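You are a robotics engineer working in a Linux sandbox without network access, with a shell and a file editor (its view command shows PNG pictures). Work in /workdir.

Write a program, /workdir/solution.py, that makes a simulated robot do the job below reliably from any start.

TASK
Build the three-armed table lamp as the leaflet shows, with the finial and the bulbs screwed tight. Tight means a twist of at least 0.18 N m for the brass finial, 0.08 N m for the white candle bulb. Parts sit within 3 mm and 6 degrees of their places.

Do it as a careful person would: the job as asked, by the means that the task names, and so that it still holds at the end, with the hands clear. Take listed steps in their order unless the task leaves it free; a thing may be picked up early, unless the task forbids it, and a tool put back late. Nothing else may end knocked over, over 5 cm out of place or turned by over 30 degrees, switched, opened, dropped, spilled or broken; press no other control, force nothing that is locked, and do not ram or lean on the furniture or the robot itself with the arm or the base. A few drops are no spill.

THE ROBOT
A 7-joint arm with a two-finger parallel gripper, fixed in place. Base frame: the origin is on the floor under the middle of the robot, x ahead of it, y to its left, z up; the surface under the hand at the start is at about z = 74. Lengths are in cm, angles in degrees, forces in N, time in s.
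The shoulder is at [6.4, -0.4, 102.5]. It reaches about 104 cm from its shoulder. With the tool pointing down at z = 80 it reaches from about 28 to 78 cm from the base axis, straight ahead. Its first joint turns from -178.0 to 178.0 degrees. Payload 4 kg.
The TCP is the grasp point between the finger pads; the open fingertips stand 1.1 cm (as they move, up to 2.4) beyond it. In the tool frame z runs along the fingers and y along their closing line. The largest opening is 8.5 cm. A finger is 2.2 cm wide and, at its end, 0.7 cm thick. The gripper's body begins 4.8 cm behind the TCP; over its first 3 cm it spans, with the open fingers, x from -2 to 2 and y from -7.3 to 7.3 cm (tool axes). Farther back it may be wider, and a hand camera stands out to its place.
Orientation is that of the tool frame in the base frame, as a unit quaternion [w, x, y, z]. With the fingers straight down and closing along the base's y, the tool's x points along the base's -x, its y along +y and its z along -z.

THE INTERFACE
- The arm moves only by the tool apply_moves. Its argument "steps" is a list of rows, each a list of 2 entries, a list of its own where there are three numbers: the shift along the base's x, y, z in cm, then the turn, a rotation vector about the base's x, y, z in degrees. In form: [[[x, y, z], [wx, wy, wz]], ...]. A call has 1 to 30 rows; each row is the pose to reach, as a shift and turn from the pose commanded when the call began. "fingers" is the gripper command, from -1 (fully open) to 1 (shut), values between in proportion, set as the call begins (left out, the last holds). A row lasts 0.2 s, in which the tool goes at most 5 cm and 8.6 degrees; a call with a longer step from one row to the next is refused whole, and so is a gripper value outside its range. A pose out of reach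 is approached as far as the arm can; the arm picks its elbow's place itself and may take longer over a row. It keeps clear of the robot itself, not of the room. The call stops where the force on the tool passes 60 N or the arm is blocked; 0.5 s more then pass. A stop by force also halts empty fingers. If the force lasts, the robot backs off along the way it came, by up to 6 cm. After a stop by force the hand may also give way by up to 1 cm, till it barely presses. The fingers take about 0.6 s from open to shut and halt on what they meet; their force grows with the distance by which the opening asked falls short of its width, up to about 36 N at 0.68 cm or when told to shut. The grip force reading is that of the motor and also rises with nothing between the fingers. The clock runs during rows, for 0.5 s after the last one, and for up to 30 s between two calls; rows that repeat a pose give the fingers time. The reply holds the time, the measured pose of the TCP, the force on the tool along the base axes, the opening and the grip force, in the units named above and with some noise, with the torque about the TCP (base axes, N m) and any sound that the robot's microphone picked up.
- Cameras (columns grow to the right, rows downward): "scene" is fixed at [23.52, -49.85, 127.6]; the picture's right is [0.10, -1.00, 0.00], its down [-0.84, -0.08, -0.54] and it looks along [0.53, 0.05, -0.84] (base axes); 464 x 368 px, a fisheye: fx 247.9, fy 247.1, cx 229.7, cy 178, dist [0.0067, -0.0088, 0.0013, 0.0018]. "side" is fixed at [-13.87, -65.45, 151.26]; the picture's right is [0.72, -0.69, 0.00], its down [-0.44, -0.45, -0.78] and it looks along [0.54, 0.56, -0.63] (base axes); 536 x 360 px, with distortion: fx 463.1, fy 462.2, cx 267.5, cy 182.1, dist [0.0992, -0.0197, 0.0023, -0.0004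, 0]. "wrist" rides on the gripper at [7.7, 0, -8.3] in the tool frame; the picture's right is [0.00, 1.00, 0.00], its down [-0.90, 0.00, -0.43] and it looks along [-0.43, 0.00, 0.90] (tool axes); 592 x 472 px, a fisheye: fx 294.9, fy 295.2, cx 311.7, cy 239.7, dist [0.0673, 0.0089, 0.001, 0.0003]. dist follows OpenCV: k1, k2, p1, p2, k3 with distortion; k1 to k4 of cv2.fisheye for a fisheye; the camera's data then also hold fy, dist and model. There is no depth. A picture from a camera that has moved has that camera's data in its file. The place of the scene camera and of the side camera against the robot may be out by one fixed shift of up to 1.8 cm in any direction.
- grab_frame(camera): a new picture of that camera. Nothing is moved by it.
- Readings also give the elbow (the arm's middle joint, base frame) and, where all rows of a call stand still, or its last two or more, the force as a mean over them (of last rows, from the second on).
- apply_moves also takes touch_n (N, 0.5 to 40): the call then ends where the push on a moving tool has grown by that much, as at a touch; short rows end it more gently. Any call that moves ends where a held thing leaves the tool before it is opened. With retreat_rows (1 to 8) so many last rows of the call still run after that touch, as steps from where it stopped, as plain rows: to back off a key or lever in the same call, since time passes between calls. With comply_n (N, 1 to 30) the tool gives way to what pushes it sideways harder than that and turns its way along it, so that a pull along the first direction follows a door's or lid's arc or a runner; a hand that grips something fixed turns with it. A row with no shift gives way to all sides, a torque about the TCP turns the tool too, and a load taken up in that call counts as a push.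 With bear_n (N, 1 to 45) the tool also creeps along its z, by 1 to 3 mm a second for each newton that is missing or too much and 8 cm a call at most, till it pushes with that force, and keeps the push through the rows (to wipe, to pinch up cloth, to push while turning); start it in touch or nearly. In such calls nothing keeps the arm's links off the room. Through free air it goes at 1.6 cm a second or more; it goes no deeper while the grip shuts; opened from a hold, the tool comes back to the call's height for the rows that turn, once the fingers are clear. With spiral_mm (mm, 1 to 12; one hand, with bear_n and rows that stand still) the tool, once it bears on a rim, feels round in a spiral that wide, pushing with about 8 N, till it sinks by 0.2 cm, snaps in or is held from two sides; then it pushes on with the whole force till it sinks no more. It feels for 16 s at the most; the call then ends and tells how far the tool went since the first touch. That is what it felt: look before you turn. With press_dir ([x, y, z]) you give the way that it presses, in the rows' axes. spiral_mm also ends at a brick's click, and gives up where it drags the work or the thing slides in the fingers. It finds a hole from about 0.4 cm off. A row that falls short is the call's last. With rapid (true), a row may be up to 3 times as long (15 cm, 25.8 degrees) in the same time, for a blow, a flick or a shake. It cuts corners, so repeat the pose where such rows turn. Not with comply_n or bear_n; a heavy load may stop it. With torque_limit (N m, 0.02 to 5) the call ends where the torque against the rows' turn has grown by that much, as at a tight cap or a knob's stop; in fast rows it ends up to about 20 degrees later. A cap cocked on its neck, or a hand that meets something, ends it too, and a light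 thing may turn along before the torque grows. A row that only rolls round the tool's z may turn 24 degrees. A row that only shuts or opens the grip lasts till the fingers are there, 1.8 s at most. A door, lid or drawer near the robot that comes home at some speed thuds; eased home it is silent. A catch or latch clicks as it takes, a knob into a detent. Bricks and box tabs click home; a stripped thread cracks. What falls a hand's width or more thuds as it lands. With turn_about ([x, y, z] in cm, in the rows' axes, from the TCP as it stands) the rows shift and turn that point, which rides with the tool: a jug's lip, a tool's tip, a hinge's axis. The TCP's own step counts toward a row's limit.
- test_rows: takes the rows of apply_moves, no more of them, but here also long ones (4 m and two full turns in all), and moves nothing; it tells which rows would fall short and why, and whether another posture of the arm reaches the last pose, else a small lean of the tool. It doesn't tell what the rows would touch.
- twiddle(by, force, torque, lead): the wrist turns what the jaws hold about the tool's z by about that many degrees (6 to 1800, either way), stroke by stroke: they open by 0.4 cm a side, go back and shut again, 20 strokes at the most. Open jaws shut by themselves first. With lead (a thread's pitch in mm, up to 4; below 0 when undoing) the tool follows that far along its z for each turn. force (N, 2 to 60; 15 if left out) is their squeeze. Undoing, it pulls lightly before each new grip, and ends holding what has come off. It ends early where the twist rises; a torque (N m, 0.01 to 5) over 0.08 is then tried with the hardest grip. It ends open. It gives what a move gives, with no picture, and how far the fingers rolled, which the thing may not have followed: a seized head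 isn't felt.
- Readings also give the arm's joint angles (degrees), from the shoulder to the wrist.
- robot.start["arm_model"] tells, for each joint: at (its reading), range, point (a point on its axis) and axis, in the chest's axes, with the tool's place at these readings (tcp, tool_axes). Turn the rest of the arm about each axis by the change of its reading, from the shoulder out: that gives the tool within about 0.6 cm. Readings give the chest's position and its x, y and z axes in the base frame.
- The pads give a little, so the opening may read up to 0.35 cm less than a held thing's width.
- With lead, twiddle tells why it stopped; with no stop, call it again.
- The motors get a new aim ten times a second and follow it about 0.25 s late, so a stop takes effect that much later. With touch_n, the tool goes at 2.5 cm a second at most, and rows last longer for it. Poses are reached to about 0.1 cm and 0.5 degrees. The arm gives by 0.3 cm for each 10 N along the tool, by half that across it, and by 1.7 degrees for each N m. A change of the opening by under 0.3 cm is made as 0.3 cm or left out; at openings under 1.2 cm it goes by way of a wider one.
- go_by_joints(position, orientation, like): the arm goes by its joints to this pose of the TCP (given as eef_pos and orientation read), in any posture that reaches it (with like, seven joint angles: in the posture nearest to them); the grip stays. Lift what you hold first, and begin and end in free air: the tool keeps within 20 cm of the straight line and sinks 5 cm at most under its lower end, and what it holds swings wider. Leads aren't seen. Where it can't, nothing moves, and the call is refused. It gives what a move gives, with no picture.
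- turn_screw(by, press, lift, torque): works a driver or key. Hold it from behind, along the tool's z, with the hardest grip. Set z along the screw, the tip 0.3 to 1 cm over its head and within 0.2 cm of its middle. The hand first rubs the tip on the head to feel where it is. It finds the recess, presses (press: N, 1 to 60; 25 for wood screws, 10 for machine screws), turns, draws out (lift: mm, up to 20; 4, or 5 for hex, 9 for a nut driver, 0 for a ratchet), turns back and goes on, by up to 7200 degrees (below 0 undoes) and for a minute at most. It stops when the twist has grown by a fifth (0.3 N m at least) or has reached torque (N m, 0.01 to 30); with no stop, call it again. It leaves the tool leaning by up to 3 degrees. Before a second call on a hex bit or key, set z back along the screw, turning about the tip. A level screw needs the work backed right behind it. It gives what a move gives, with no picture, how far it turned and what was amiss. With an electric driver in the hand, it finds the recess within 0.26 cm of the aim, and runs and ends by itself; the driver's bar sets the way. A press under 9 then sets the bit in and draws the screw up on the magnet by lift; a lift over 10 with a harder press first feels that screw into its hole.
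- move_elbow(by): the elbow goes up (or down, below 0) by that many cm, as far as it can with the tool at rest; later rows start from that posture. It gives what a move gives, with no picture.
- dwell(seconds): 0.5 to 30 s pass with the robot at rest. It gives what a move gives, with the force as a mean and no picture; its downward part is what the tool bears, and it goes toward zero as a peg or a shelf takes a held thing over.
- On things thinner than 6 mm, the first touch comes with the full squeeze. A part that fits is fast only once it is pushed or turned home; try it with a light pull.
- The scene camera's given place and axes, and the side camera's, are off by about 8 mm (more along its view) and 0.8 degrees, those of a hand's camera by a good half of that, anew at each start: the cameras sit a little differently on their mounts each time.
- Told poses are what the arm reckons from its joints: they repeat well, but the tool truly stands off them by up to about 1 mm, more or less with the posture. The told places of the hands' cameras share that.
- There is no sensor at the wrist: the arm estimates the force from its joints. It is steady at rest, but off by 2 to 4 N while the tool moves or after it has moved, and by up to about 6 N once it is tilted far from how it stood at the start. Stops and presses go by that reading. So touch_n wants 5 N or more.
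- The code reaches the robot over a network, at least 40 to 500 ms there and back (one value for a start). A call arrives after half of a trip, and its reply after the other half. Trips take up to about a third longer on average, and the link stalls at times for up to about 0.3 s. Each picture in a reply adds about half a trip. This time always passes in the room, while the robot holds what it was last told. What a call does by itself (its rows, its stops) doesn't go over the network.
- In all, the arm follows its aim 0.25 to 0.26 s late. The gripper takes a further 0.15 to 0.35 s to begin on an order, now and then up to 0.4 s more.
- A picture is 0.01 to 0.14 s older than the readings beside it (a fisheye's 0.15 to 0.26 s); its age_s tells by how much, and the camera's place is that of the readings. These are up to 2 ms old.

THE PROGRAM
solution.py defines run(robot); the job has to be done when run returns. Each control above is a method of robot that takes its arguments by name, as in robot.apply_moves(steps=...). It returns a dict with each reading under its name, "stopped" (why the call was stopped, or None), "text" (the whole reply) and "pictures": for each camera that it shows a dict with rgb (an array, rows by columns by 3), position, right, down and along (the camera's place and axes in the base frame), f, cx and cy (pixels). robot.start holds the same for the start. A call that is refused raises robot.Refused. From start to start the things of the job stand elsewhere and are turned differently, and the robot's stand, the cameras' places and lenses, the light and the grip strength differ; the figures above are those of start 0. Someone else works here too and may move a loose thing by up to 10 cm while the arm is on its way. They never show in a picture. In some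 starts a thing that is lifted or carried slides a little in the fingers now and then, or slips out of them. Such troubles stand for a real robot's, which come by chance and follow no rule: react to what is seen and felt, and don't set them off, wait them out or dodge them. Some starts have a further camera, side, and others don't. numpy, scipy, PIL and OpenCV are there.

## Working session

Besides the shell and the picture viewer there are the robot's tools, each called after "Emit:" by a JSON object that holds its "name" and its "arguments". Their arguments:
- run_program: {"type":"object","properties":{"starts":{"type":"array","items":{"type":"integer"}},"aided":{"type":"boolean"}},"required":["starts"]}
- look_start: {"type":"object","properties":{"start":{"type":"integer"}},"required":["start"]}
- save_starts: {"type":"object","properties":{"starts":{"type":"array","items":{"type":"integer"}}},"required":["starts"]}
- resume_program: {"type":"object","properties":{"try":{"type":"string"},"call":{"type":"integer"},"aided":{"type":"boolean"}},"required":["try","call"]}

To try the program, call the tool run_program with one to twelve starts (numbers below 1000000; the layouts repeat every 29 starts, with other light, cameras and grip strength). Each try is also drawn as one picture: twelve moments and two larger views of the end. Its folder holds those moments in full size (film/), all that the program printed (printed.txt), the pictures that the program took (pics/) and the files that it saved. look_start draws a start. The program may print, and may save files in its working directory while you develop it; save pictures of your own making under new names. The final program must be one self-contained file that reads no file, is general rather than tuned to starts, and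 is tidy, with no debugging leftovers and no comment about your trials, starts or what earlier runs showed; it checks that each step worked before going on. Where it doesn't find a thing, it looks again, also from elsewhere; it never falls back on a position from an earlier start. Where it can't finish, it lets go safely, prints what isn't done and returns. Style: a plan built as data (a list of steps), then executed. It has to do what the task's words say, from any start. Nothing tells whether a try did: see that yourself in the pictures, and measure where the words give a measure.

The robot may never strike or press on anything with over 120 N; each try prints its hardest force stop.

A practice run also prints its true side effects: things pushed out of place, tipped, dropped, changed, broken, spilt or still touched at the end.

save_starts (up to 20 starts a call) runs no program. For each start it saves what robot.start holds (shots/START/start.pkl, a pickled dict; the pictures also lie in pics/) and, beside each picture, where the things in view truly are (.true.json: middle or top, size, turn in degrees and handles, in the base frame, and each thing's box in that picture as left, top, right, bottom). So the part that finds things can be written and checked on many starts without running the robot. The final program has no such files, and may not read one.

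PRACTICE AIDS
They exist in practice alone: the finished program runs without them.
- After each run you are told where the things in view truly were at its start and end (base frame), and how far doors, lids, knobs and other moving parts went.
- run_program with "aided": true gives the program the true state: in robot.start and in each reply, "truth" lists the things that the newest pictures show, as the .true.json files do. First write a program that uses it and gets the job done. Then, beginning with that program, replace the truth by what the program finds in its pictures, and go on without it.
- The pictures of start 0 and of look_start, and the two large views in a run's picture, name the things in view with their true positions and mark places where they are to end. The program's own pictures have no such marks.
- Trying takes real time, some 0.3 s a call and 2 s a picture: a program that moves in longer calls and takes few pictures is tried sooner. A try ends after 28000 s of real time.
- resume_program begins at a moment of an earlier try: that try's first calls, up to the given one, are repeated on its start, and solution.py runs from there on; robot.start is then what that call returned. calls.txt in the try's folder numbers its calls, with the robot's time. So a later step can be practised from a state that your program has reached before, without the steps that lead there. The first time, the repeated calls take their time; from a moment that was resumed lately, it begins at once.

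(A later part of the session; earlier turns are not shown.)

Emit:
{"name": "run_program", "arguments": {"starts": [0,1,2,3,4,5,6,7,8,9,10,11], "aided": true}}

```text
start 0: the program ran to its end; ended at 42 s after 26 calls; force stops 0; side effects: none; picture: runs/011_start0/film.png
truly, at the start (base frame, cm): cream lamp base middle [54.3, -5.0, 81.1], turned -90.0 degrees; blue china baluster middle [68.7, -28.0, 77.2], turned -107.0 degrees; brass collar middle [34.1, -11.0, 74.6], turned -135.0 degrees; brass shade cup middle [35.2, 14.5, 74.7], turned 2.0 degrees; cream candle sleeve middle [64.3, -44.2, 75.9], turned -107.0 degrees; pink tulip shade middle [72.3, 29.0, 78.9], turned -150.0 degrees; brass shade cup middle [41.1, 28.7, 74.7], turned -171.0 degrees; cream candle sleeve middle [48.1, -19.2, 75.9], turned -178.0 degrees; pink tulip shade middle [31.7, 1.5, 78.9], turned -153.0 degrees; brass shade cup middle [52.9, 30.8, 74.7], turned 21.0 degrees; cream candle sleeve middle [33.3, -19.7, 75.9], turned 150.0 degrees; pink tulip shade middle [46.0, 12.4, 78.9], turned 32.0 degrees; brass finial middle [33.7, -28.4, 75.4], turned -122.0 degrees; white candle bulb middle [41.5, -37.0, 75.6], turned 26.0 degrees; white candle bulb middle [41.8, -6.8, 75.6], turned -140.0 degrees; white candle bulb middle [50.9, -52.5, 75.6], turned -94.0 degrees
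truly, at the end (base frame, cm): cream lamp base middle [54.3, -5.0, 81.1], turned -90.0 degrees; blue china baluster middle [68.7, -28.0, 77.2], turned -107.0 degrees; brass collar middle [34.1, -11.0, 74.6], turned -135.0 degrees; brass shade cup middle [35.2, 14.5, 74.7], turned 2.0 degrees; cream candle sleeve middle [64.3, -44.2, 75.9], turned -107.0 degrees; pink tulip shade middle [72.3, 29.0, 78.9], turned -150.0 degrees; brass shade cup middle [41.1, 28.7, 74.7], turned -171.0 degrees; cream candle sleeve middle [48.1, -19.2, 75.9], turned -178.0 degrees; pink tulip shade middle [31.7, 1.5, 78.9], turned -153.0 degrees; brass shade cup middle [52.9, 30.8, 74.7], turned 21.0 degrees; cream candle sleeve middle [33.3, -19.7, 75.9], turned 150.0 degrees; pink tulip shade middle [46.0, 12.4, 78.9], turned 32.0 degrees; brass finial middle [33.7, -28.4, 75.4], turned -122.0 degrees; white candle bulb middle [41.5, -37.0, 75.6], turned 26.0 degrees; white candle bulb middle [41.8, -6.8, 75.6], turned -140.0 degrees; white candle bulb middle [50.9, -52.5, 75.6], turned -94.0 degrees

start 1: the program ran to its end; ended at 43 s after 26 calls; force stops 0; side effects: none; picture: runs/011_start1/film.png
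truly, at the start (base frame, cm): cream lamp base middle [56.6, -4.5, 81.1], turned -88.0 degrees; blue china baluster middle [40.4, -9.2, 77.2], turned 77.0 degrees; brass collar middle [62.9, -48.6, 74.6], turned 137.0 degrees; brass shade cup middle [58.9, 20.5, 74.7], turned -118.0 degrees; cream candle sleeve middle [40.4, 3.7, 75.9], turned -161.0 degrees; pink tulip shade middle [47.9, 25.1, 78.9], turned 24.0 degrees; brass shade cup middle [35.6, 23.9, 74.7], turned 166.0 degrees; cream candle sleeve middle [39.1, -30.7, 75.9], turned -111.0 degrees; pink tulip shade middle [32.4, 8.4, 78.9], turned -159.0 degrees; brass shade cup middle [65.7, 37.2, 74.7], turned -99.0 degrees; cream candle sleeve middle [64.4, -23.2, 75.9], turned -147.0 degrees; pink tulip shade middle [46.5, 41.3, 78.9], turned -160.0 degrees; brass finial middle [43.7, 9.6, 75.4], turned -128.0 degrees; white candle bulb middle [54.8, -20.4, 75.6], turned -103.0 degrees; white candle bulb middle [60.8, -36.1, 75.6], turned 146.0 degrees; white candle bulb middle [43.0, -18.1, 75.6], turned 105.0 degrees
truly, at the end (base frame, cm): cream lamp base middle [56.6, -4.5, 81.1], turned -88.0 degrees; blue china baluster middle [40.4, -9.2, 77.2], turned 77.0 degrees; brass collar middle [62.9, -48.6, 74.6], turned 137.0 degrees; brass shade cup middle [58.9, 20.5, 74.7], turned -118.0 degrees; cream candle sleeve middle [40.4, 3.7, 75.9], turned -161.0 degrees; pink tulip shade middle [47.9, 25.1, 78.9], turned 24.0 degrees; brass shade cup middle [35.6, 23.9, 74.7], turned 166.0 degrees; cream candle sleeve middle [39.1, -30.7, 75.9], turned -111.0 degrees; pink tulip shade middle [32.4, 8.4, 78.9], turned -159.0 degrees; brass shade cup middle [65.7, 37.2, 74.7], turned -99.0 degrees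; cream candle sleeve middle [64.4, -23.2, 75.9], turned -147.0 degrees; pink tulip shade middle [46.5, 41.3, 78.9], turned -160.0 degrees; brass finial middle [43.7, 9.6, 75.4], turned -128.0 degrees; white candle bulb middle [54.8, -20.4, 75.6], turned -103.0 degrees; white candle bulb middle [60.8, -36.1, 75.6], turned 146.0 degrees; white candle bulb middle [43.0, -18.1, 75.6], turned 105.0 degrees

start 2: the program ran to its end; ended at 51 s after 26 calls; force stops 0; side effects: none; picture: runs/011_start2/film.png
truly, at the start (base frame, cm): cream lamp base middle [55.1, -3.0, 81.1], turned -93.0 degrees; blue china baluster middle [46.6, -18.6, 77.2], turned -60.0 degrees; brass collar middle [45.9, -38.5, 74.6], turned 39.0 degrees; brass shade cup middle [39.1, 4.9, 74.7], turned 47.0 degrees; cream candle sleeve middle [40.5, -47.8, 75.9], turned 111.0 degrees; pink tulip shade middle [47.0, 35.6, 78.9], turned 76.0 degrees; brass shade cup middle [34.6, 15.8, 74.7], turned 112.0 degrees; cream candle sleeve middle [33.4, -6.5, 75.9], turned -50.0 degrees; pink tulip shade middle [47.2, 14.7, 78.9], turned -126.0 degrees; brass shade cup middle [31.8, 38.5, 74.7], turned -97.0 degrees; cream candle sleeve middle [46.6, -26.2, 75.9], turned -86.0 degrees; pink tulip shade middle [43.5, 23.9, 78.9], turned 16.0 degrees; brass finial middle [62.7, 13.7, 75.4], turned -147.0 degrees; white candle bulb middle [72.7, -26.4, 75.6], turned -16.0 degrees; white candle bulb middle [40.3, -21.1, 75.6], turned 22.0 degrees; white candle bulb middle [33.8, -23.1, 75.6], turned 53.0 degrees
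truly, at the end (base frame, cm): cream lamp base middle [55.1, -3.0, 81.1], turned -93.0 degrees; blue china baluster middle [46.6, -18.6, 77.2], turned -60.0 degrees; brass collar middle [45.9, -38.5, 74.6], turned 39.0 degrees; brass shade cup middle [39.1, 4.9, 74.7], turned 47.0 degrees; cream candle sleeve middle [40.5, -47.8, 75.9], turned 111.0 degrees; pink tulip shade middle [47.0, 35.6, 78.9], turned 76.0 degrees; brass shade cup middle [34.6, 15.8, 74.7], turned 112.0 degrees; cream candle sleeve middle [33.4, -6.5, 75.9], turned -50.0 degrees; pink tulip shade middle [47.2, 14.7, 78.9], turned -126.0 degrees; brass shade cup middle [31.8, 38.5, 74.7], turned -97.0 degrees; cream candle sleeve middle [46.6, -26.2, 75.9], turned -86.0 degrees; pink tulip shade middle [43.5, 23.9, 78.9], turned 16.0 degrees; brass finial middle [62.7, 13.7, 75.4], turned -147.0 degrees; white candle bulb middle [72.7, -26.4, 75.6], turned -16.0 degrees; white candle bulb middle [40.3, -21.1, 75.6], turned 22.0 degrees; white candle bulb middle [33.8, -23.1, 75.6], turned 53.0 degrees

start 3: the program ran to its end; ended at 45 s after 26 calls; force stops 0; side effects: none; picture: runs/011_start3/film.png
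truly, at the start (base frame, cm): cream lamp base middle [55.4, 7.2, 81.1], turned 2.0 degrees; blue china baluster middle [42.1, 1.2, 77.2], turned -21.0 degrees; brass collar middle [42.3, 9.9, 74.6], turned -179.0 degrees; brass shade cup middle [49.2, 23.8, 74.7], turned 166.0 degrees; cream candle sleeve middle [43.7, -7.3, 75.9], turned -153.0 degrees; pink tulip shade middle [39.2, 21.4, 78.9], turned 161.0 degrees; brass shade cup middle [50.9, 33.5, 74.7], turned 118.0 degrees; cream candle sleeve middle [53.3, -40.8, 75.9], turned -33.0 degrees; pink tulip shade middle [37.6, 39.9, 78.9], turned 72.0 degrees; brass shade cup middle [59.6, 43.8, 74.7], turned -89.0 degrees; cream candle sleeve middle [63.8, -24.2, 75.9], turned -120.0 degrees; pink tulip shade middle [47.7, 47.5, 78.9], turned 109.0 degrees; brass finial middle [59.2, 20.0, 75.4], turned -123.0 degrees; white candle bulb middle [32.8, 7.4, 75.6], turned -147.0 degrees; white candle bulb middle [68.7, -12.5, 75.6], turned -120.0 degrees; white candle bulb middle [71.5, -25.3, 75.6], turned -35.0 degrees
truly, at the end (base frame, cm): cream lamp base middle [55.4, 7.2, 81.1], turned 2.0 degrees; blue china baluster middle [42.1, 1.2, 77.2], turned -21.0 degrees; brass collar middle [42.3, 9.9, 74.6], turned -179.0 degrees; brass shade cup middle [49.2, 23.8, 74.7], turned 166.0 degrees; cream candle sleeve middle [43.7, -7.3, 75.9], turned -153.0 degrees; pink tulip shade middle [39.2, 21.4, 78.9], turned 161.0 degrees; brass shade cup middle [50.9, 33.5, 74.7], turned 118.0 degrees; cream candle sleeve middle [53.3, -40.8, 75.9], turned -33.0 degrees; pink tulip shade middle [37.6, 39.9, 78.9], turned 72.0 degrees; brass shade cup middle [59.6, 43.8, 74.7], turned -89.0 degrees; cream candle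 sleeve middle [63.8, -24.2, 75.9], turned -120.0 degrees; pink tulip shade middle [47.7, 47.5, 78.9], turned 109.0 degrees; brass finial middle [59.2, 20.0, 75.4], turned -123.0 degrees; white candle bulb middle [32.8, 7.4, 75.6], turned -147.0 degrees; white candle bulb middle [68.7, -12.5, 75.6], turned -120.0 degrees; white candle bulb middle [71.5, -25.3, 75.6], turned -35.0 degrees

start 4: the program ran to its end; ended at 43 s after 26 calls; force stops 0; side effects: none; picture: runs/011_start4/film.png
truly, at the start (base frame, cm): cream lamp base middle [56.7, -9.8, 81.1], turned -93.0 degrees; blue china baluster middle [62.4, -34.0, 77.2], turned 94.0 degrees; brass collar middle [54.9, -34.7, 74.6], turned -165.0 degrees; brass shade cup middle [72.4, 9.5, 74.7], turned -142.0 degrees; cream candle sleeve middle [78.5, -52.1, 75.9], turned 176.0 degrees; pink tulip shade middle [63.0, 36.9, 78.9], turned -120.0 degrees; brass shade cup middle [55.1, 25.3, 74.7], turned -99.0 degrees; cream candle sleeve middle [62.9, -25.6, 75.9], turned 172.0 degrees; pink tulip shade middle [76.9, 26.5, 78.9], turned -166.0 degrees; brass shade cup middle [62.0, 8.1, 74.7], turned -89.0 degrees; cream candle sleeve middle [81.9, -14.2, 75.9], turned 56.0 degrees; pink tulip shade middle [52.4, 3.9, 78.9], turned -98.0 degrees; brass finial middle [69.7, -10.9, 75.4], turned -172.0 degrees; white candle bulb middle [79.2, 0.0, 75.6], turned 158.0 degrees; white candle bulb middle [88.3, -32.5, 75.6], turned -8.0 degrees; white candle bulb middle [62.7, -43.6, 75.6], turned 172.0 degrees
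truly, at the end (base frame, cm): cream lamp base middle [56.7, -9.8, 81.1], turned -93.0 degrees; blue china baluster middle [62.4, -34.0, 77.2], turned 94.0 degrees; brass collar middle [54.9, -34.7, 74.6], turned -165.0 degrees; brass shade cup middle [72.4, 9.5, 74.7], turned -142.0 degrees; cream candle sleeve middle [78.5, -52.1, 75.9], turned 176.0 degrees; pink tulip shade middle [63.0, 36.9, 78.9], turned -120.0 degrees; brass shade cup middle [55.1, 25.3, 74.7], turned -99.0 degrees; cream candle sleeve middle [62.9, -25.6, 75.9], turned 172.0 degrees; pink tulip shade middle [76.9, 26.5, 78.9], turned -166.0 degrees; brass shade cup middle [62.0, 8.1, 74.7], turned -89.0 degrees; cream candle sleeve middle [81.9, -14.2, 75.9], turned 56.0 degrees; pink tulip shade middle [52.4, 3.9, 78.9], turned -98.0 degrees; brass finial middle [69.7, -10.9, 75.4], turned -172.0 degrees; white candle bulb middle [79.2, 0.0, 75.6], turned 158.0 degrees; white candle bulb middle [88.3, -32.5, 75.6], turned -8.0 degrees; white candle bulb middle [62.7, -43.6, 75.6], turned 172.0 degrees

start 5: the program crashed; ended at 33 s after 22 calls; force stops 0; side effects: none; picture: runs/011_start5/film.png
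truly, at the start (base frame, cm): cream lamp base middle [40.5, 5.5, 81.1], turned 54.0 degrees; blue china baluster middle [58.5, -6.2, 77.2], turned 10.0 degrees; brass collar middle [55.3, 8.7, 74.6], turned 25.0 degrees; brass shade cup middle [46.5, 33.1, 74.7], turned 178.0 degrees; cream candle sleeve middle [61.6, -1.0, 75.9], turned -98.0 degrees; pink tulip shade middle [43.2, 52.0, 78.9], turned -152.0 degrees; brass shade cup middle [74.1, 43.2, 74.7], turned -93.0 degrees; cream candle sleeve middle [55.1, 1.6, 75.9], turned -69.0 degrees; pink tulip shade middle [57.6, 20.8, 78.9], turned -103.0 degrees; brass shade cup middle [54.9, 30.9, 74.7], turned -83.0 degrees; cream candle sleeve middle [36.7, -9.2, 75.9], turned -101.0 degrees; pink tulip shade middle [53.3, 52.9, 78.9], turned -41.0 degrees; brass finial middle [51.2, -31.6, 75.4], turned 37.0 degrees; white candle bulb middle [66.9, 7.0, 75.6], turned -27.0 degrees; white candle bulb middle [48.6, -22.8, 75.6], turned -3.0 degrees; white candle bulb middle [36.1, -15.7, 75.6], turned 73.0 degrees
truly, at the end (base frame, cm): cream lamp base middle [40.5, 5.5, 81.1], turned 54.0 degrees; blue china baluster middle [58.5, -6.2, 77.2], turned 10.0 degrees; brass collar middle [55.3, 8.7, 74.6], turned 25.0 degrees; brass shade cup middle [46.5, 33.1, 74.7], turned 178.0 degrees; cream candle sleeve middle [61.6, -1.0, 75.9], turned -98.0 degrees; pink tulip shade middle [43.2, 52.0, 78.9], turned -152.0 degrees; brass shade cup middle [74.1, 43.2, 74.7], turned -93.0 degrees; cream candle sleeve middle [55.1, 1.6, 75.9], turned -69.0 degrees; pink tulip shade middle [57.6, 20.8, 78.9], turned -103.0 degrees; brass shade cup middle [54.9, 30.9, 74.7], turned -83.0 degrees; cream candle sleeve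 middle [36.7, -9.2, 75.9], turned -101.0 degrees; pink tulip shade middle [53.3, 52.9, 78.9], turned -41.0 degrees; brass finial middle [51.2, -31.6, 75.4], turned 37.0 degrees; white candle bulb middle [66.9, 7.0, 75.6], turned -27.0 degrees; white candle bulb middle [48.6, -22.8, 75.6], turned -3.0 degrees; white candle bulb middle [36.1, -15.7, 75.6], turned 73.0 degrees
Traceback (most recent call last):
  File "solution.py", line 484, in run
    R=about_z(az+h)@about_y(-tilt*(1 if h==0 else -1))@hand_down(0); c=L-R@[-.43,0,.9]*27; x.go(Pose(c-R@[7.7,0,-8.3],R)); x.snap('lamp')
                                                                                           ~~~~^^^^^^^^^^^^^^^^^^^^^^^^^^
  File "solution.py", line 468, in go
    q0=s.a.joints; q=min([w[0] for w in s.k.postures(T)],key=lambda q:s.k.strain(q)+abs(q-q0).max()/200)
                     ~~~^^^^^^^^^^^^^^^^^^^^^^^^^^^^^^^^^^^^^^^^^^^^^^^^^^^^^^^^^^^^^^^^^^^^^^^^^^^^^^^^
ValueError: min() iterable argument is empty

start 6: the program ran to its end; ended at 51 s after 26 calls; force stops 0; side effects: none; picture: runs/011_start6/film.png
truly, at the start (base frame, cm): cream lamp base middle [62.4, -0.8, 81.1], turned -81.0 degrees; blue china baluster middle [47.9, -18.6, 77.2], turned 64.0 degrees; brass collar middle [69.1, -31.3, 74.6], turned -50.0 degrees; brass shade cup middle [70.7, 16.7, 74.7], turned 122.0 degrees; cream candle sleeve middle [51.3, -40.0, 75.9], turned 160.0 degrees; pink tulip shade middle [60.3, 26.2, 78.9], turned -125.0 degrees; brass shade cup middle [41.0, 9.8, 74.7], turned -42.0 degrees; cream candle sleeve middle [44.2, -26.8, 75.9], turned 113.0 degrees; pink tulip shade middle [51.4, 16.0, 78.9], turned 154.0 degrees; brass shade cup middle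 [50.1, 28.9, 74.7], turned -71.0 degrees; cream candle sleeve middle [49.8, -28.2, 75.9], turned -80.0 degrees; pink tulip shade middle [40.5, 22.9, 78.9], turned 115.0 degrees; brass finial middle [67.2, -20.0, 75.4], turned -142.0 degrees; white candle bulb middle [40.7, -41.4, 75.6], turned 37.0 degrees; white candle bulb middle [39.5, -28.8, 75.6], turned 15.0 degrees; white candle bulb middle [61.2, -47.0, 75.6], turned 68.0 degrees
truly, at the end (base frame, cm): cream lamp base middle [62.4, -0.8, 81.1], turned -81.0 degrees; blue china baluster middle [47.9, -18.6, 77.2], turned 64.0 degrees; brass collar middle [69.1, -31.3, 74.6], turned -50.0 degrees; brass shade cup middle [70.7, 16.7, 74.7], turned 122.0 degrees; cream candle sleeve middle [51.3, -40.0, 75.9], turned 160.0 degrees; pink tulip shade middle [60.3, 26.2, 78.9], turned -125.0 degrees; brass shade cup middle [41.0, 9.8, 74.7], turned -42.0 degrees; cream candle sleeve middle [44.2, -26.8, 75.9], turned 113.0 degrees; pink tulip shade middle [51.4, 16.0, 78.9], turned 154.0 degrees; brass shade cup middle [50.1, 28.9, 74.7], turned -71.0 degrees; cream candle sleeve middle [49.8, -28.2, 75.9], turned -80.0 degrees; pink tulip shade middle [40.5, 22.9, 78.9], turned 115.0 degrees; brass finial middle [67.2, -20.0, 75.4], turned -142.0 degrees; white candle bulb middle [40.7, -41.4, 75.6], turned 37.0 degrees; white candle bulb middle [39.5, -28.8, 75.6], turned 15.0 degrees; white candle bulb middle [61.2, -47.0, 75.6], turned 68.0 degrees

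start 7: the program ran to its end; ended at 45 s after 26 calls; force stops 0; side effects: none; picture: runs/011_start7/film.png
truly, at the start (base frame, cm): cream lamp base middle [67.5, 4.3, 81.1], turned 84.0 degrees; blue china baluster middle [46.6, -30.8, 77.2], turned 132.0 degrees; brass collar middle [45.7, -41.0, 74.6], turned -139.0 degrees; brass shade cup middle [49.3, -3.7, 74.7], turned 74.0 degrees; cream candle sleeve middle [72.4, -10.4, 75.9], turned 88.0 degrees; pink tulip shade middle [50.2, 23.0, 78.9], turned -177.0 degrees; brass shade cup middle [51.0, 7.2, 74.7], turned 82.0 degrees; cream candle sleeve middle [42.1, -8.1, 75.9], turned -145.0 degrees; pink tulip shade middle [40.2, 6.6, 78.9], turned 179.0 degrees; brass shade cup middle [71.2, 42.4, 74.7], turned -23.0 degrees; cream candle sleeve middle [70.2, -28.7, 75.9], turned -155.0 degrees; pink tulip shade middle [46.6, 34.9, 78.9], turned 19.0 degrees; brass finial middle [72.6, 18.2, 75.4], turned -158.0 degrees; white candle bulb middle [42.6, -17.3, 75.6], turned -31.0 degrees; white candle bulb middle [52.4, -23.0, 75.6], turned -72.0 degrees; white candle bulb middle [83.3, -18.0, 75.6], turned -49.0 degrees
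truly, at the end (base frame, cm): cream lamp base middle [67.5, 4.3, 81.1], turned 84.0 degrees; blue china baluster middle [46.6, -30.8, 77.2], turned 132.0 degrees; brass collar middle [45.7, -41.0, 74.6], turned -139.0 degrees; brass shade cup middle [49.3, -3.7, 74.7], turned 74.0 degrees; cream candle sleeve middle [72.4, -10.4, 75.9], turned 88.0 degrees; pink tulip shade middle [50.2, 23.0, 78.9], turned -177.0 degrees; brass shade cup middle [51.0, 7.2, 74.7], turned 82.0 degrees; cream candle sleeve middle [42.1, -8.1, 75.9], turned -145.0 degrees; pink tulip shade middle [40.2, 6.6, 78.9], turned 179.0 degrees; brass shade cup middle [71.2, 42.4, 74.7], turned -23.0 degrees; cream candle sleeve middle [70.2, -28.7, 75.9], turned -155.0 degrees; pink tulip shade middle [46.6, 34.9, 78.9], turned 19.0 degrees; brass finial middle [72.6, 18.2, 75.4], turned -158.0 degrees; white candle bulb middle [42.6, -17.3, 75.6], turned -31.0 degrees; white candle bulb middle [52.4, -23.0, 75.6], turned -72.0 degrees; white candle bulb middle [83.3, -18.0, 75.6], turned -49.0 degrees

start 8: the program ran to its end; ended at 55 s after 26 calls; force stops 0; side effects: none; picture: runs/011_start8/film.png
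truly, at the start (base frame, cm): cream lamp base middle [66.5, 9.2, 81.1], turned -91.0 degrees; blue china baluster middle [57.6, -3.9, 77.2], turned 9.0 degrees; brass collar middle [51.8, -3.8, 74.6], turned -90.0 degrees; brass shade cup middle [70.8, 22.6, 74.7], turned -83.0 degrees; cream candle sleeve middle [45.1, -11.2, 75.9], turned 39.0 degrees; pink tulip shade middle [63.8, 45.2, 78.9], turned 99.0 degrees; brass shade cup middle [46.5, 32.2, 74.7], turned 128.0 degrees; cream candle sleeve middle [46.4, 11.5, 75.9], turned 116.0 degrees; pink tulip shade middle [44.4, 17.7, 78.9], turned 180.0 degrees; brass shade cup middle [71.7, 33.2, 74.7], turned -88.0 degrees; cream candle sleeve middle [46.9, 0.3, 75.9], turned -141.0 degrees; pink tulip shade middle [59.6, 28.3, 78.9], turned 33.0 degrees; brass finial middle [54.6, -34.8, 75.4], turned 154.0 degrees; white candle bulb middle [70.1, -5.9, 75.6], turned -16.0 degrees; white candle bulb middle [75.2, -9.5, 75.6], turned 85.0 degrees; white candle bulb middle [45.5, -29.7, 75.6], turned -164.0 degrees
truly, at the end (base frame, cm): cream lamp base middle [66.5, 9.2, 81.1], turned -91.0 degrees; blue china baluster middle [57.6, -3.9, 77.2], turned 9.0 degrees; brass collar middle [51.8, -3.8, 74.6], turned -90.0 degrees; brass shade cup middle [70.8, 22.6, 74.7], turned -83.0 degrees; cream candle sleeve middle [45.1, -11.2, 75.9], turned 39.0 degrees; pink tulip shade middle [63.8, 45.2, 78.9], turned 99.0 degrees; brass shade cup middle [46.5, 32.2, 74.7], turned 128.0 degrees; cream candle sleeve middle [46.4, 11.5, 75.9], turned 116.0 degrees; pink tulip shade middle [44.4, 17.7, 78.9], turned 180.0 degrees; brass shade cup middle [71.7, 33.2, 74.7], turned -88.0 degrees; cream candle sleeve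 middle [46.9, 0.3, 75.9], turned -141.0 degrees; pink tulip shade middle [59.6, 28.3, 78.9], turned 33.0 degrees; brass finial middle [54.6, -34.8, 75.4], turned 154.0 degrees; white candle bulb middle [70.1, -5.9, 75.6], turned -16.0 degrees; white candle bulb middle [75.2, -9.5, 75.6], turned 85.0 degrees; white candle bulb middle [45.5, -29.7, 75.6], turned -164.0 degrees

start 9: the program ran to its end; ended at 41 s after 26 calls; force stops 0; side effects: none; picture: runs/011_start9/film.png
truly, at the start (base frame, cm): cream lamp base middle [59.6, -4.5, 81.1], turned -70.0 degrees; blue china baluster middle [75.7, -3.3, 77.2], turned -93.0 degrees; brass collar middle [55.1, -19.3, 74.6], turned -2.0 degrees; brass shade cup middle [61.5, 12.1, 74.7], turned 35.0 degrees; cream candle sleeve middle [62.3, -24.6, 75.9], turned 91.0 degrees; pink tulip shade middle [52.0, 43.4, 78.9], turned 29.0 degrees; brass shade cup middle [54.9, 23.9, 74.7], turned -8.0 degrees; cream candle sleeve middle [47.2, -18.9, 75.9], turned -12.0 degrees; pink tulip shade middle [48.4, 15.1, 78.9], turned 54.0 degrees; brass shade cup middle [81.4, 28.0, 74.7], turned -79.0 degrees; cream candle sleeve middle [49.8, -23.6, 75.9], turned 164.0 degrees; pink tulip shade middle [64.8, 24.9, 78.9], turned -103.0 degrees; brass finial middle [77.5, 16.9, 75.4], turned -163.0 degrees; white candle bulb middle [55.7, -37.2, 75.6], turned -3.0 degrees; white candle bulb middle [84.1, -29.7, 75.6], turned 126.0 degrees; white candle bulb middle [62.8, -35.7, 75.6], turned -30.0 degrees
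truly, at the end (base frame, cm): cream lamp base middle [59.6, -4.5, 81.1], turned -70.0 degrees; blue china baluster middle [75.7, -3.3, 77.2], turned -93.0 degrees; brass collar middle [55.1, -19.3, 74.6], turned -2.0 degrees; brass shade cup middle [61.5, 12.1, 74.7], turned 35.0 degrees; cream candle sleeve middle [62.3, -24.6, 75.9], turned 91.0 degrees; pink tulip shade middle [52.0, 43.4, 78.9], turned 29.0 degrees; brass shade cup middle [54.9, 23.9, 74.7], turned -8.0 degrees; cream candle sleeve middle [47.2, -18.9, 75.9], turned -12.0 degrees; pink tulip shade middle [48.4, 15.1, 78.9], turned 54.0 degrees; brass shade cup middle [81.4, 28.0, 74.7], turned -79.0 degrees; cream candle sleeve middle [49.8, -23.6, 75.9], turned 164.0 degrees; pink tulip shade middle [64.8, 24.9, 78.9], turned -103.0 degrees; brass finial middle [77.5, 16.9, 75.4], turned -163.0 degrees; white candle bulb middle [55.7, -37.2, 75.6], turned -3.0 degrees; white candle bulb middle [84.1, -29.7, 75.6], turned 126.0 degrees; white candle bulb middle [62.8, -35.7, 75.6], turned -30.0 degrees

start 10: the program ran to its end; ended at 47 s after 26 calls; force stops 0; side effects: none; picture: runs/011_start10/film.png
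truly, at the start (base frame, cm): cream lamp base middle [65.4, -5.7, 81.1], turned -91.0 degrees; blue china baluster middle [73.6, -42.8, 77.2], turned 180.0 degrees; brass collar middle [48.0, -33.5, 74.6], turned -55.0 degrees; brass shade cup middle [44.5, 1.1, 74.7], turned 39.0 degrees; cream candle sleeve middle [51.6, -43.8, 75.9], turned 147.0 degrees; pink tulip shade middle [77.8, 23.4, 78.9], turned 175.0 degrees; brass shade cup middle [64.8, 16.4, 74.7], turned -176.0 degrees; cream candle sleeve middle [46.9, -23.0, 75.9], turned -38.0 degrees; pink tulip shade middle [45.9, 17.7, 78.9], turned -117.0 degrees; brass shade cup middle [67.3, 34.3, 74.7], turned 55.0 degrees; cream candle sleeve middle [64.2, -53.8, 75.9], turned -124.0 degrees; pink tulip shade middle [43.5, -10.3, 78.9], turned 58.0 degrees; brass finial middle [69.8, -17.9, 75.4], turned 24.0 degrees; white candle bulb middle [71.9, -29.3, 75.6], turned 167.0 degrees; white candle bulb middle [53.7, -15.0, 75.6], turned -5.0 degrees; white candle bulb middle [46.8, -49.8, 75.6], turned 61.0 degrees
truly, at the end (base frame, cm): cream lamp base middle [65.4, -5.7, 81.1], turned -91.0 degrees; blue china baluster middle [73.6, -42.8, 77.2], turned 180.0 degrees; brass collar middle [48.0, -33.5, 74.6], turned -55.0 degrees; brass shade cup middle [44.5, 1.1, 74.7], turned 39.0 degrees; cream candle sleeve middle [51.6, -43.8, 75.9], turned 147.0 degrees; pink tulip shade middle [77.8, 23.4, 78.9], turned 175.0 degrees; brass shade cup middle [64.8, 16.4, 74.7], turned -176.0 degrees; cream candle sleeve middle [46.9, -23.0, 75.9], turned -38.0 degrees; pink tulip shade middle [45.9, 17.7, 78.9], turned -117.0 degrees; brass shade cup middle [67.3, 34.3, 74.7], turned 55.0 degrees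; cream candle sleeve middle [64.2, -53.8, 75.9], turned -124.0 degrees; pink tulip shade middle [43.5, -10.3, 78.9], turned 58.0 degrees; brass finial middle [69.8, -17.9, 75.4], turned 24.0 degrees; white candle bulb middle [71.9, -29.3, 75.6], turned 167.0 degrees; white candle bulb middle [53.7, -15.0, 75.6], turned -5.0 degrees; white candle bulb middle [46.8, -49.8, 75.6], turned 61.0 degrees

start 11: the program ran to its end; ended at 53 s after 26 calls; force stops 0; side effects: none; picture: runs/011_start11/film.png
truly, at the start (base frame, cm): cream lamp base middle [54.8, 31.7, 81.1], turned 12.0 degrees; blue china baluster middle [65.2, 5.9, 77.2], turned -157.0 degrees; brass collar middle [37.8, 17.0, 74.6], turned 23.0 degrees; brass shade cup middle [43.9, 48.2, 74.7], turned 73.0 degrees; cream candle sleeve middle [57.3, 15.3, 75.9], turned -122.0 degrees; pink tulip shade middle [37.4, 37.9, 78.9], turned -59.0 degrees; brass shade cup middle [54.9, 62.9, 74.7], turned 42.0 degrees; cream candle sleeve middle [32.7, 17.8, 75.9], turned -83.0 degrees; pink tulip shade middle [36.1, 65.8, 78.9], turned 3.0 degrees; brass shade cup middle [32.1, 54.2, 74.7], turned -131.0 degrees; cream candle sleeve middle [45.1, 9.0, 75.9], turned -113.0 degrees; pink tulip shade middle [69.7, 55.9, 78.9], turned 159.0 degrees; brass finial middle [66.0, 15.2, 75.4], turned 52.0 degrees; white candle bulb middle [40.5, 28.0, 75.6], turned 15.0 degrees; white candle bulb middle [45.1, -9.6, 75.6], turned 38.0 degrees; white candle bulb middle [74.2, -1.7, 75.6], turned 48.0 degrees
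truly, at the end (base frame, cm): cream lamp base middle [54.8, 31.7, 81.1], turned 12.0 degrees; blue china baluster middle [65.2, 5.9, 77.2], turned -157.0 degrees; brass collar middle [37.8, 17.0, 74.6], turned 23.0 degrees; brass shade cup middle [43.9, 48.2, 74.7], turned 73.0 degrees; cream candle sleeve middle [57.3, 15.3, 75.9], turned -122.0 degrees; pink tulip shade middle [37.4, 37.9, 78.9], turned -59.0 degrees; brass shade cup middle [54.9, 62.9, 74.7], turned 42.0 degrees; cream candle sleeve middle [32.7, 17.8, 75.9], turned -83.0 degrees; pink tulip shade middle [36.1, 65.8, 78.9], turned 3.0 degrees; brass shade cup middle [32.1, 54.2, 74.7], turned -131.0 degrees; cream candle sleeve middle [45.1, 9.0, 75.9], turned -113.0 degrees; pink tulip shade middle [69.7, 55.9, 78.9], turned 159.0 degrees; brass finial middle [66.0, 15.2, 75.4], turned 52.0 degrees; white candle bulb middle [40.5, 28.0, 75.6], turned 15.0 degrees; white candle bulb middle [45.1, -9.6, 75.6], turned 38.0 degrees; white candle bulb middle [74.2, -1.7, 75.6], turned 48.0 degrees
```

```bash
cd /workdir; ls runs; grep -h refused runs/*/out.txt | wc -l
```

```text
003_start4
004_start0
005_start0
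006_start0
007_start0
008_start0
009_start0
010_start0
011_start0
011_start1
011_start10
011_start11
011_start2
011_start3
011_start4
011_start5
011_start6
011_start7
011_start8
011_start9
0
```

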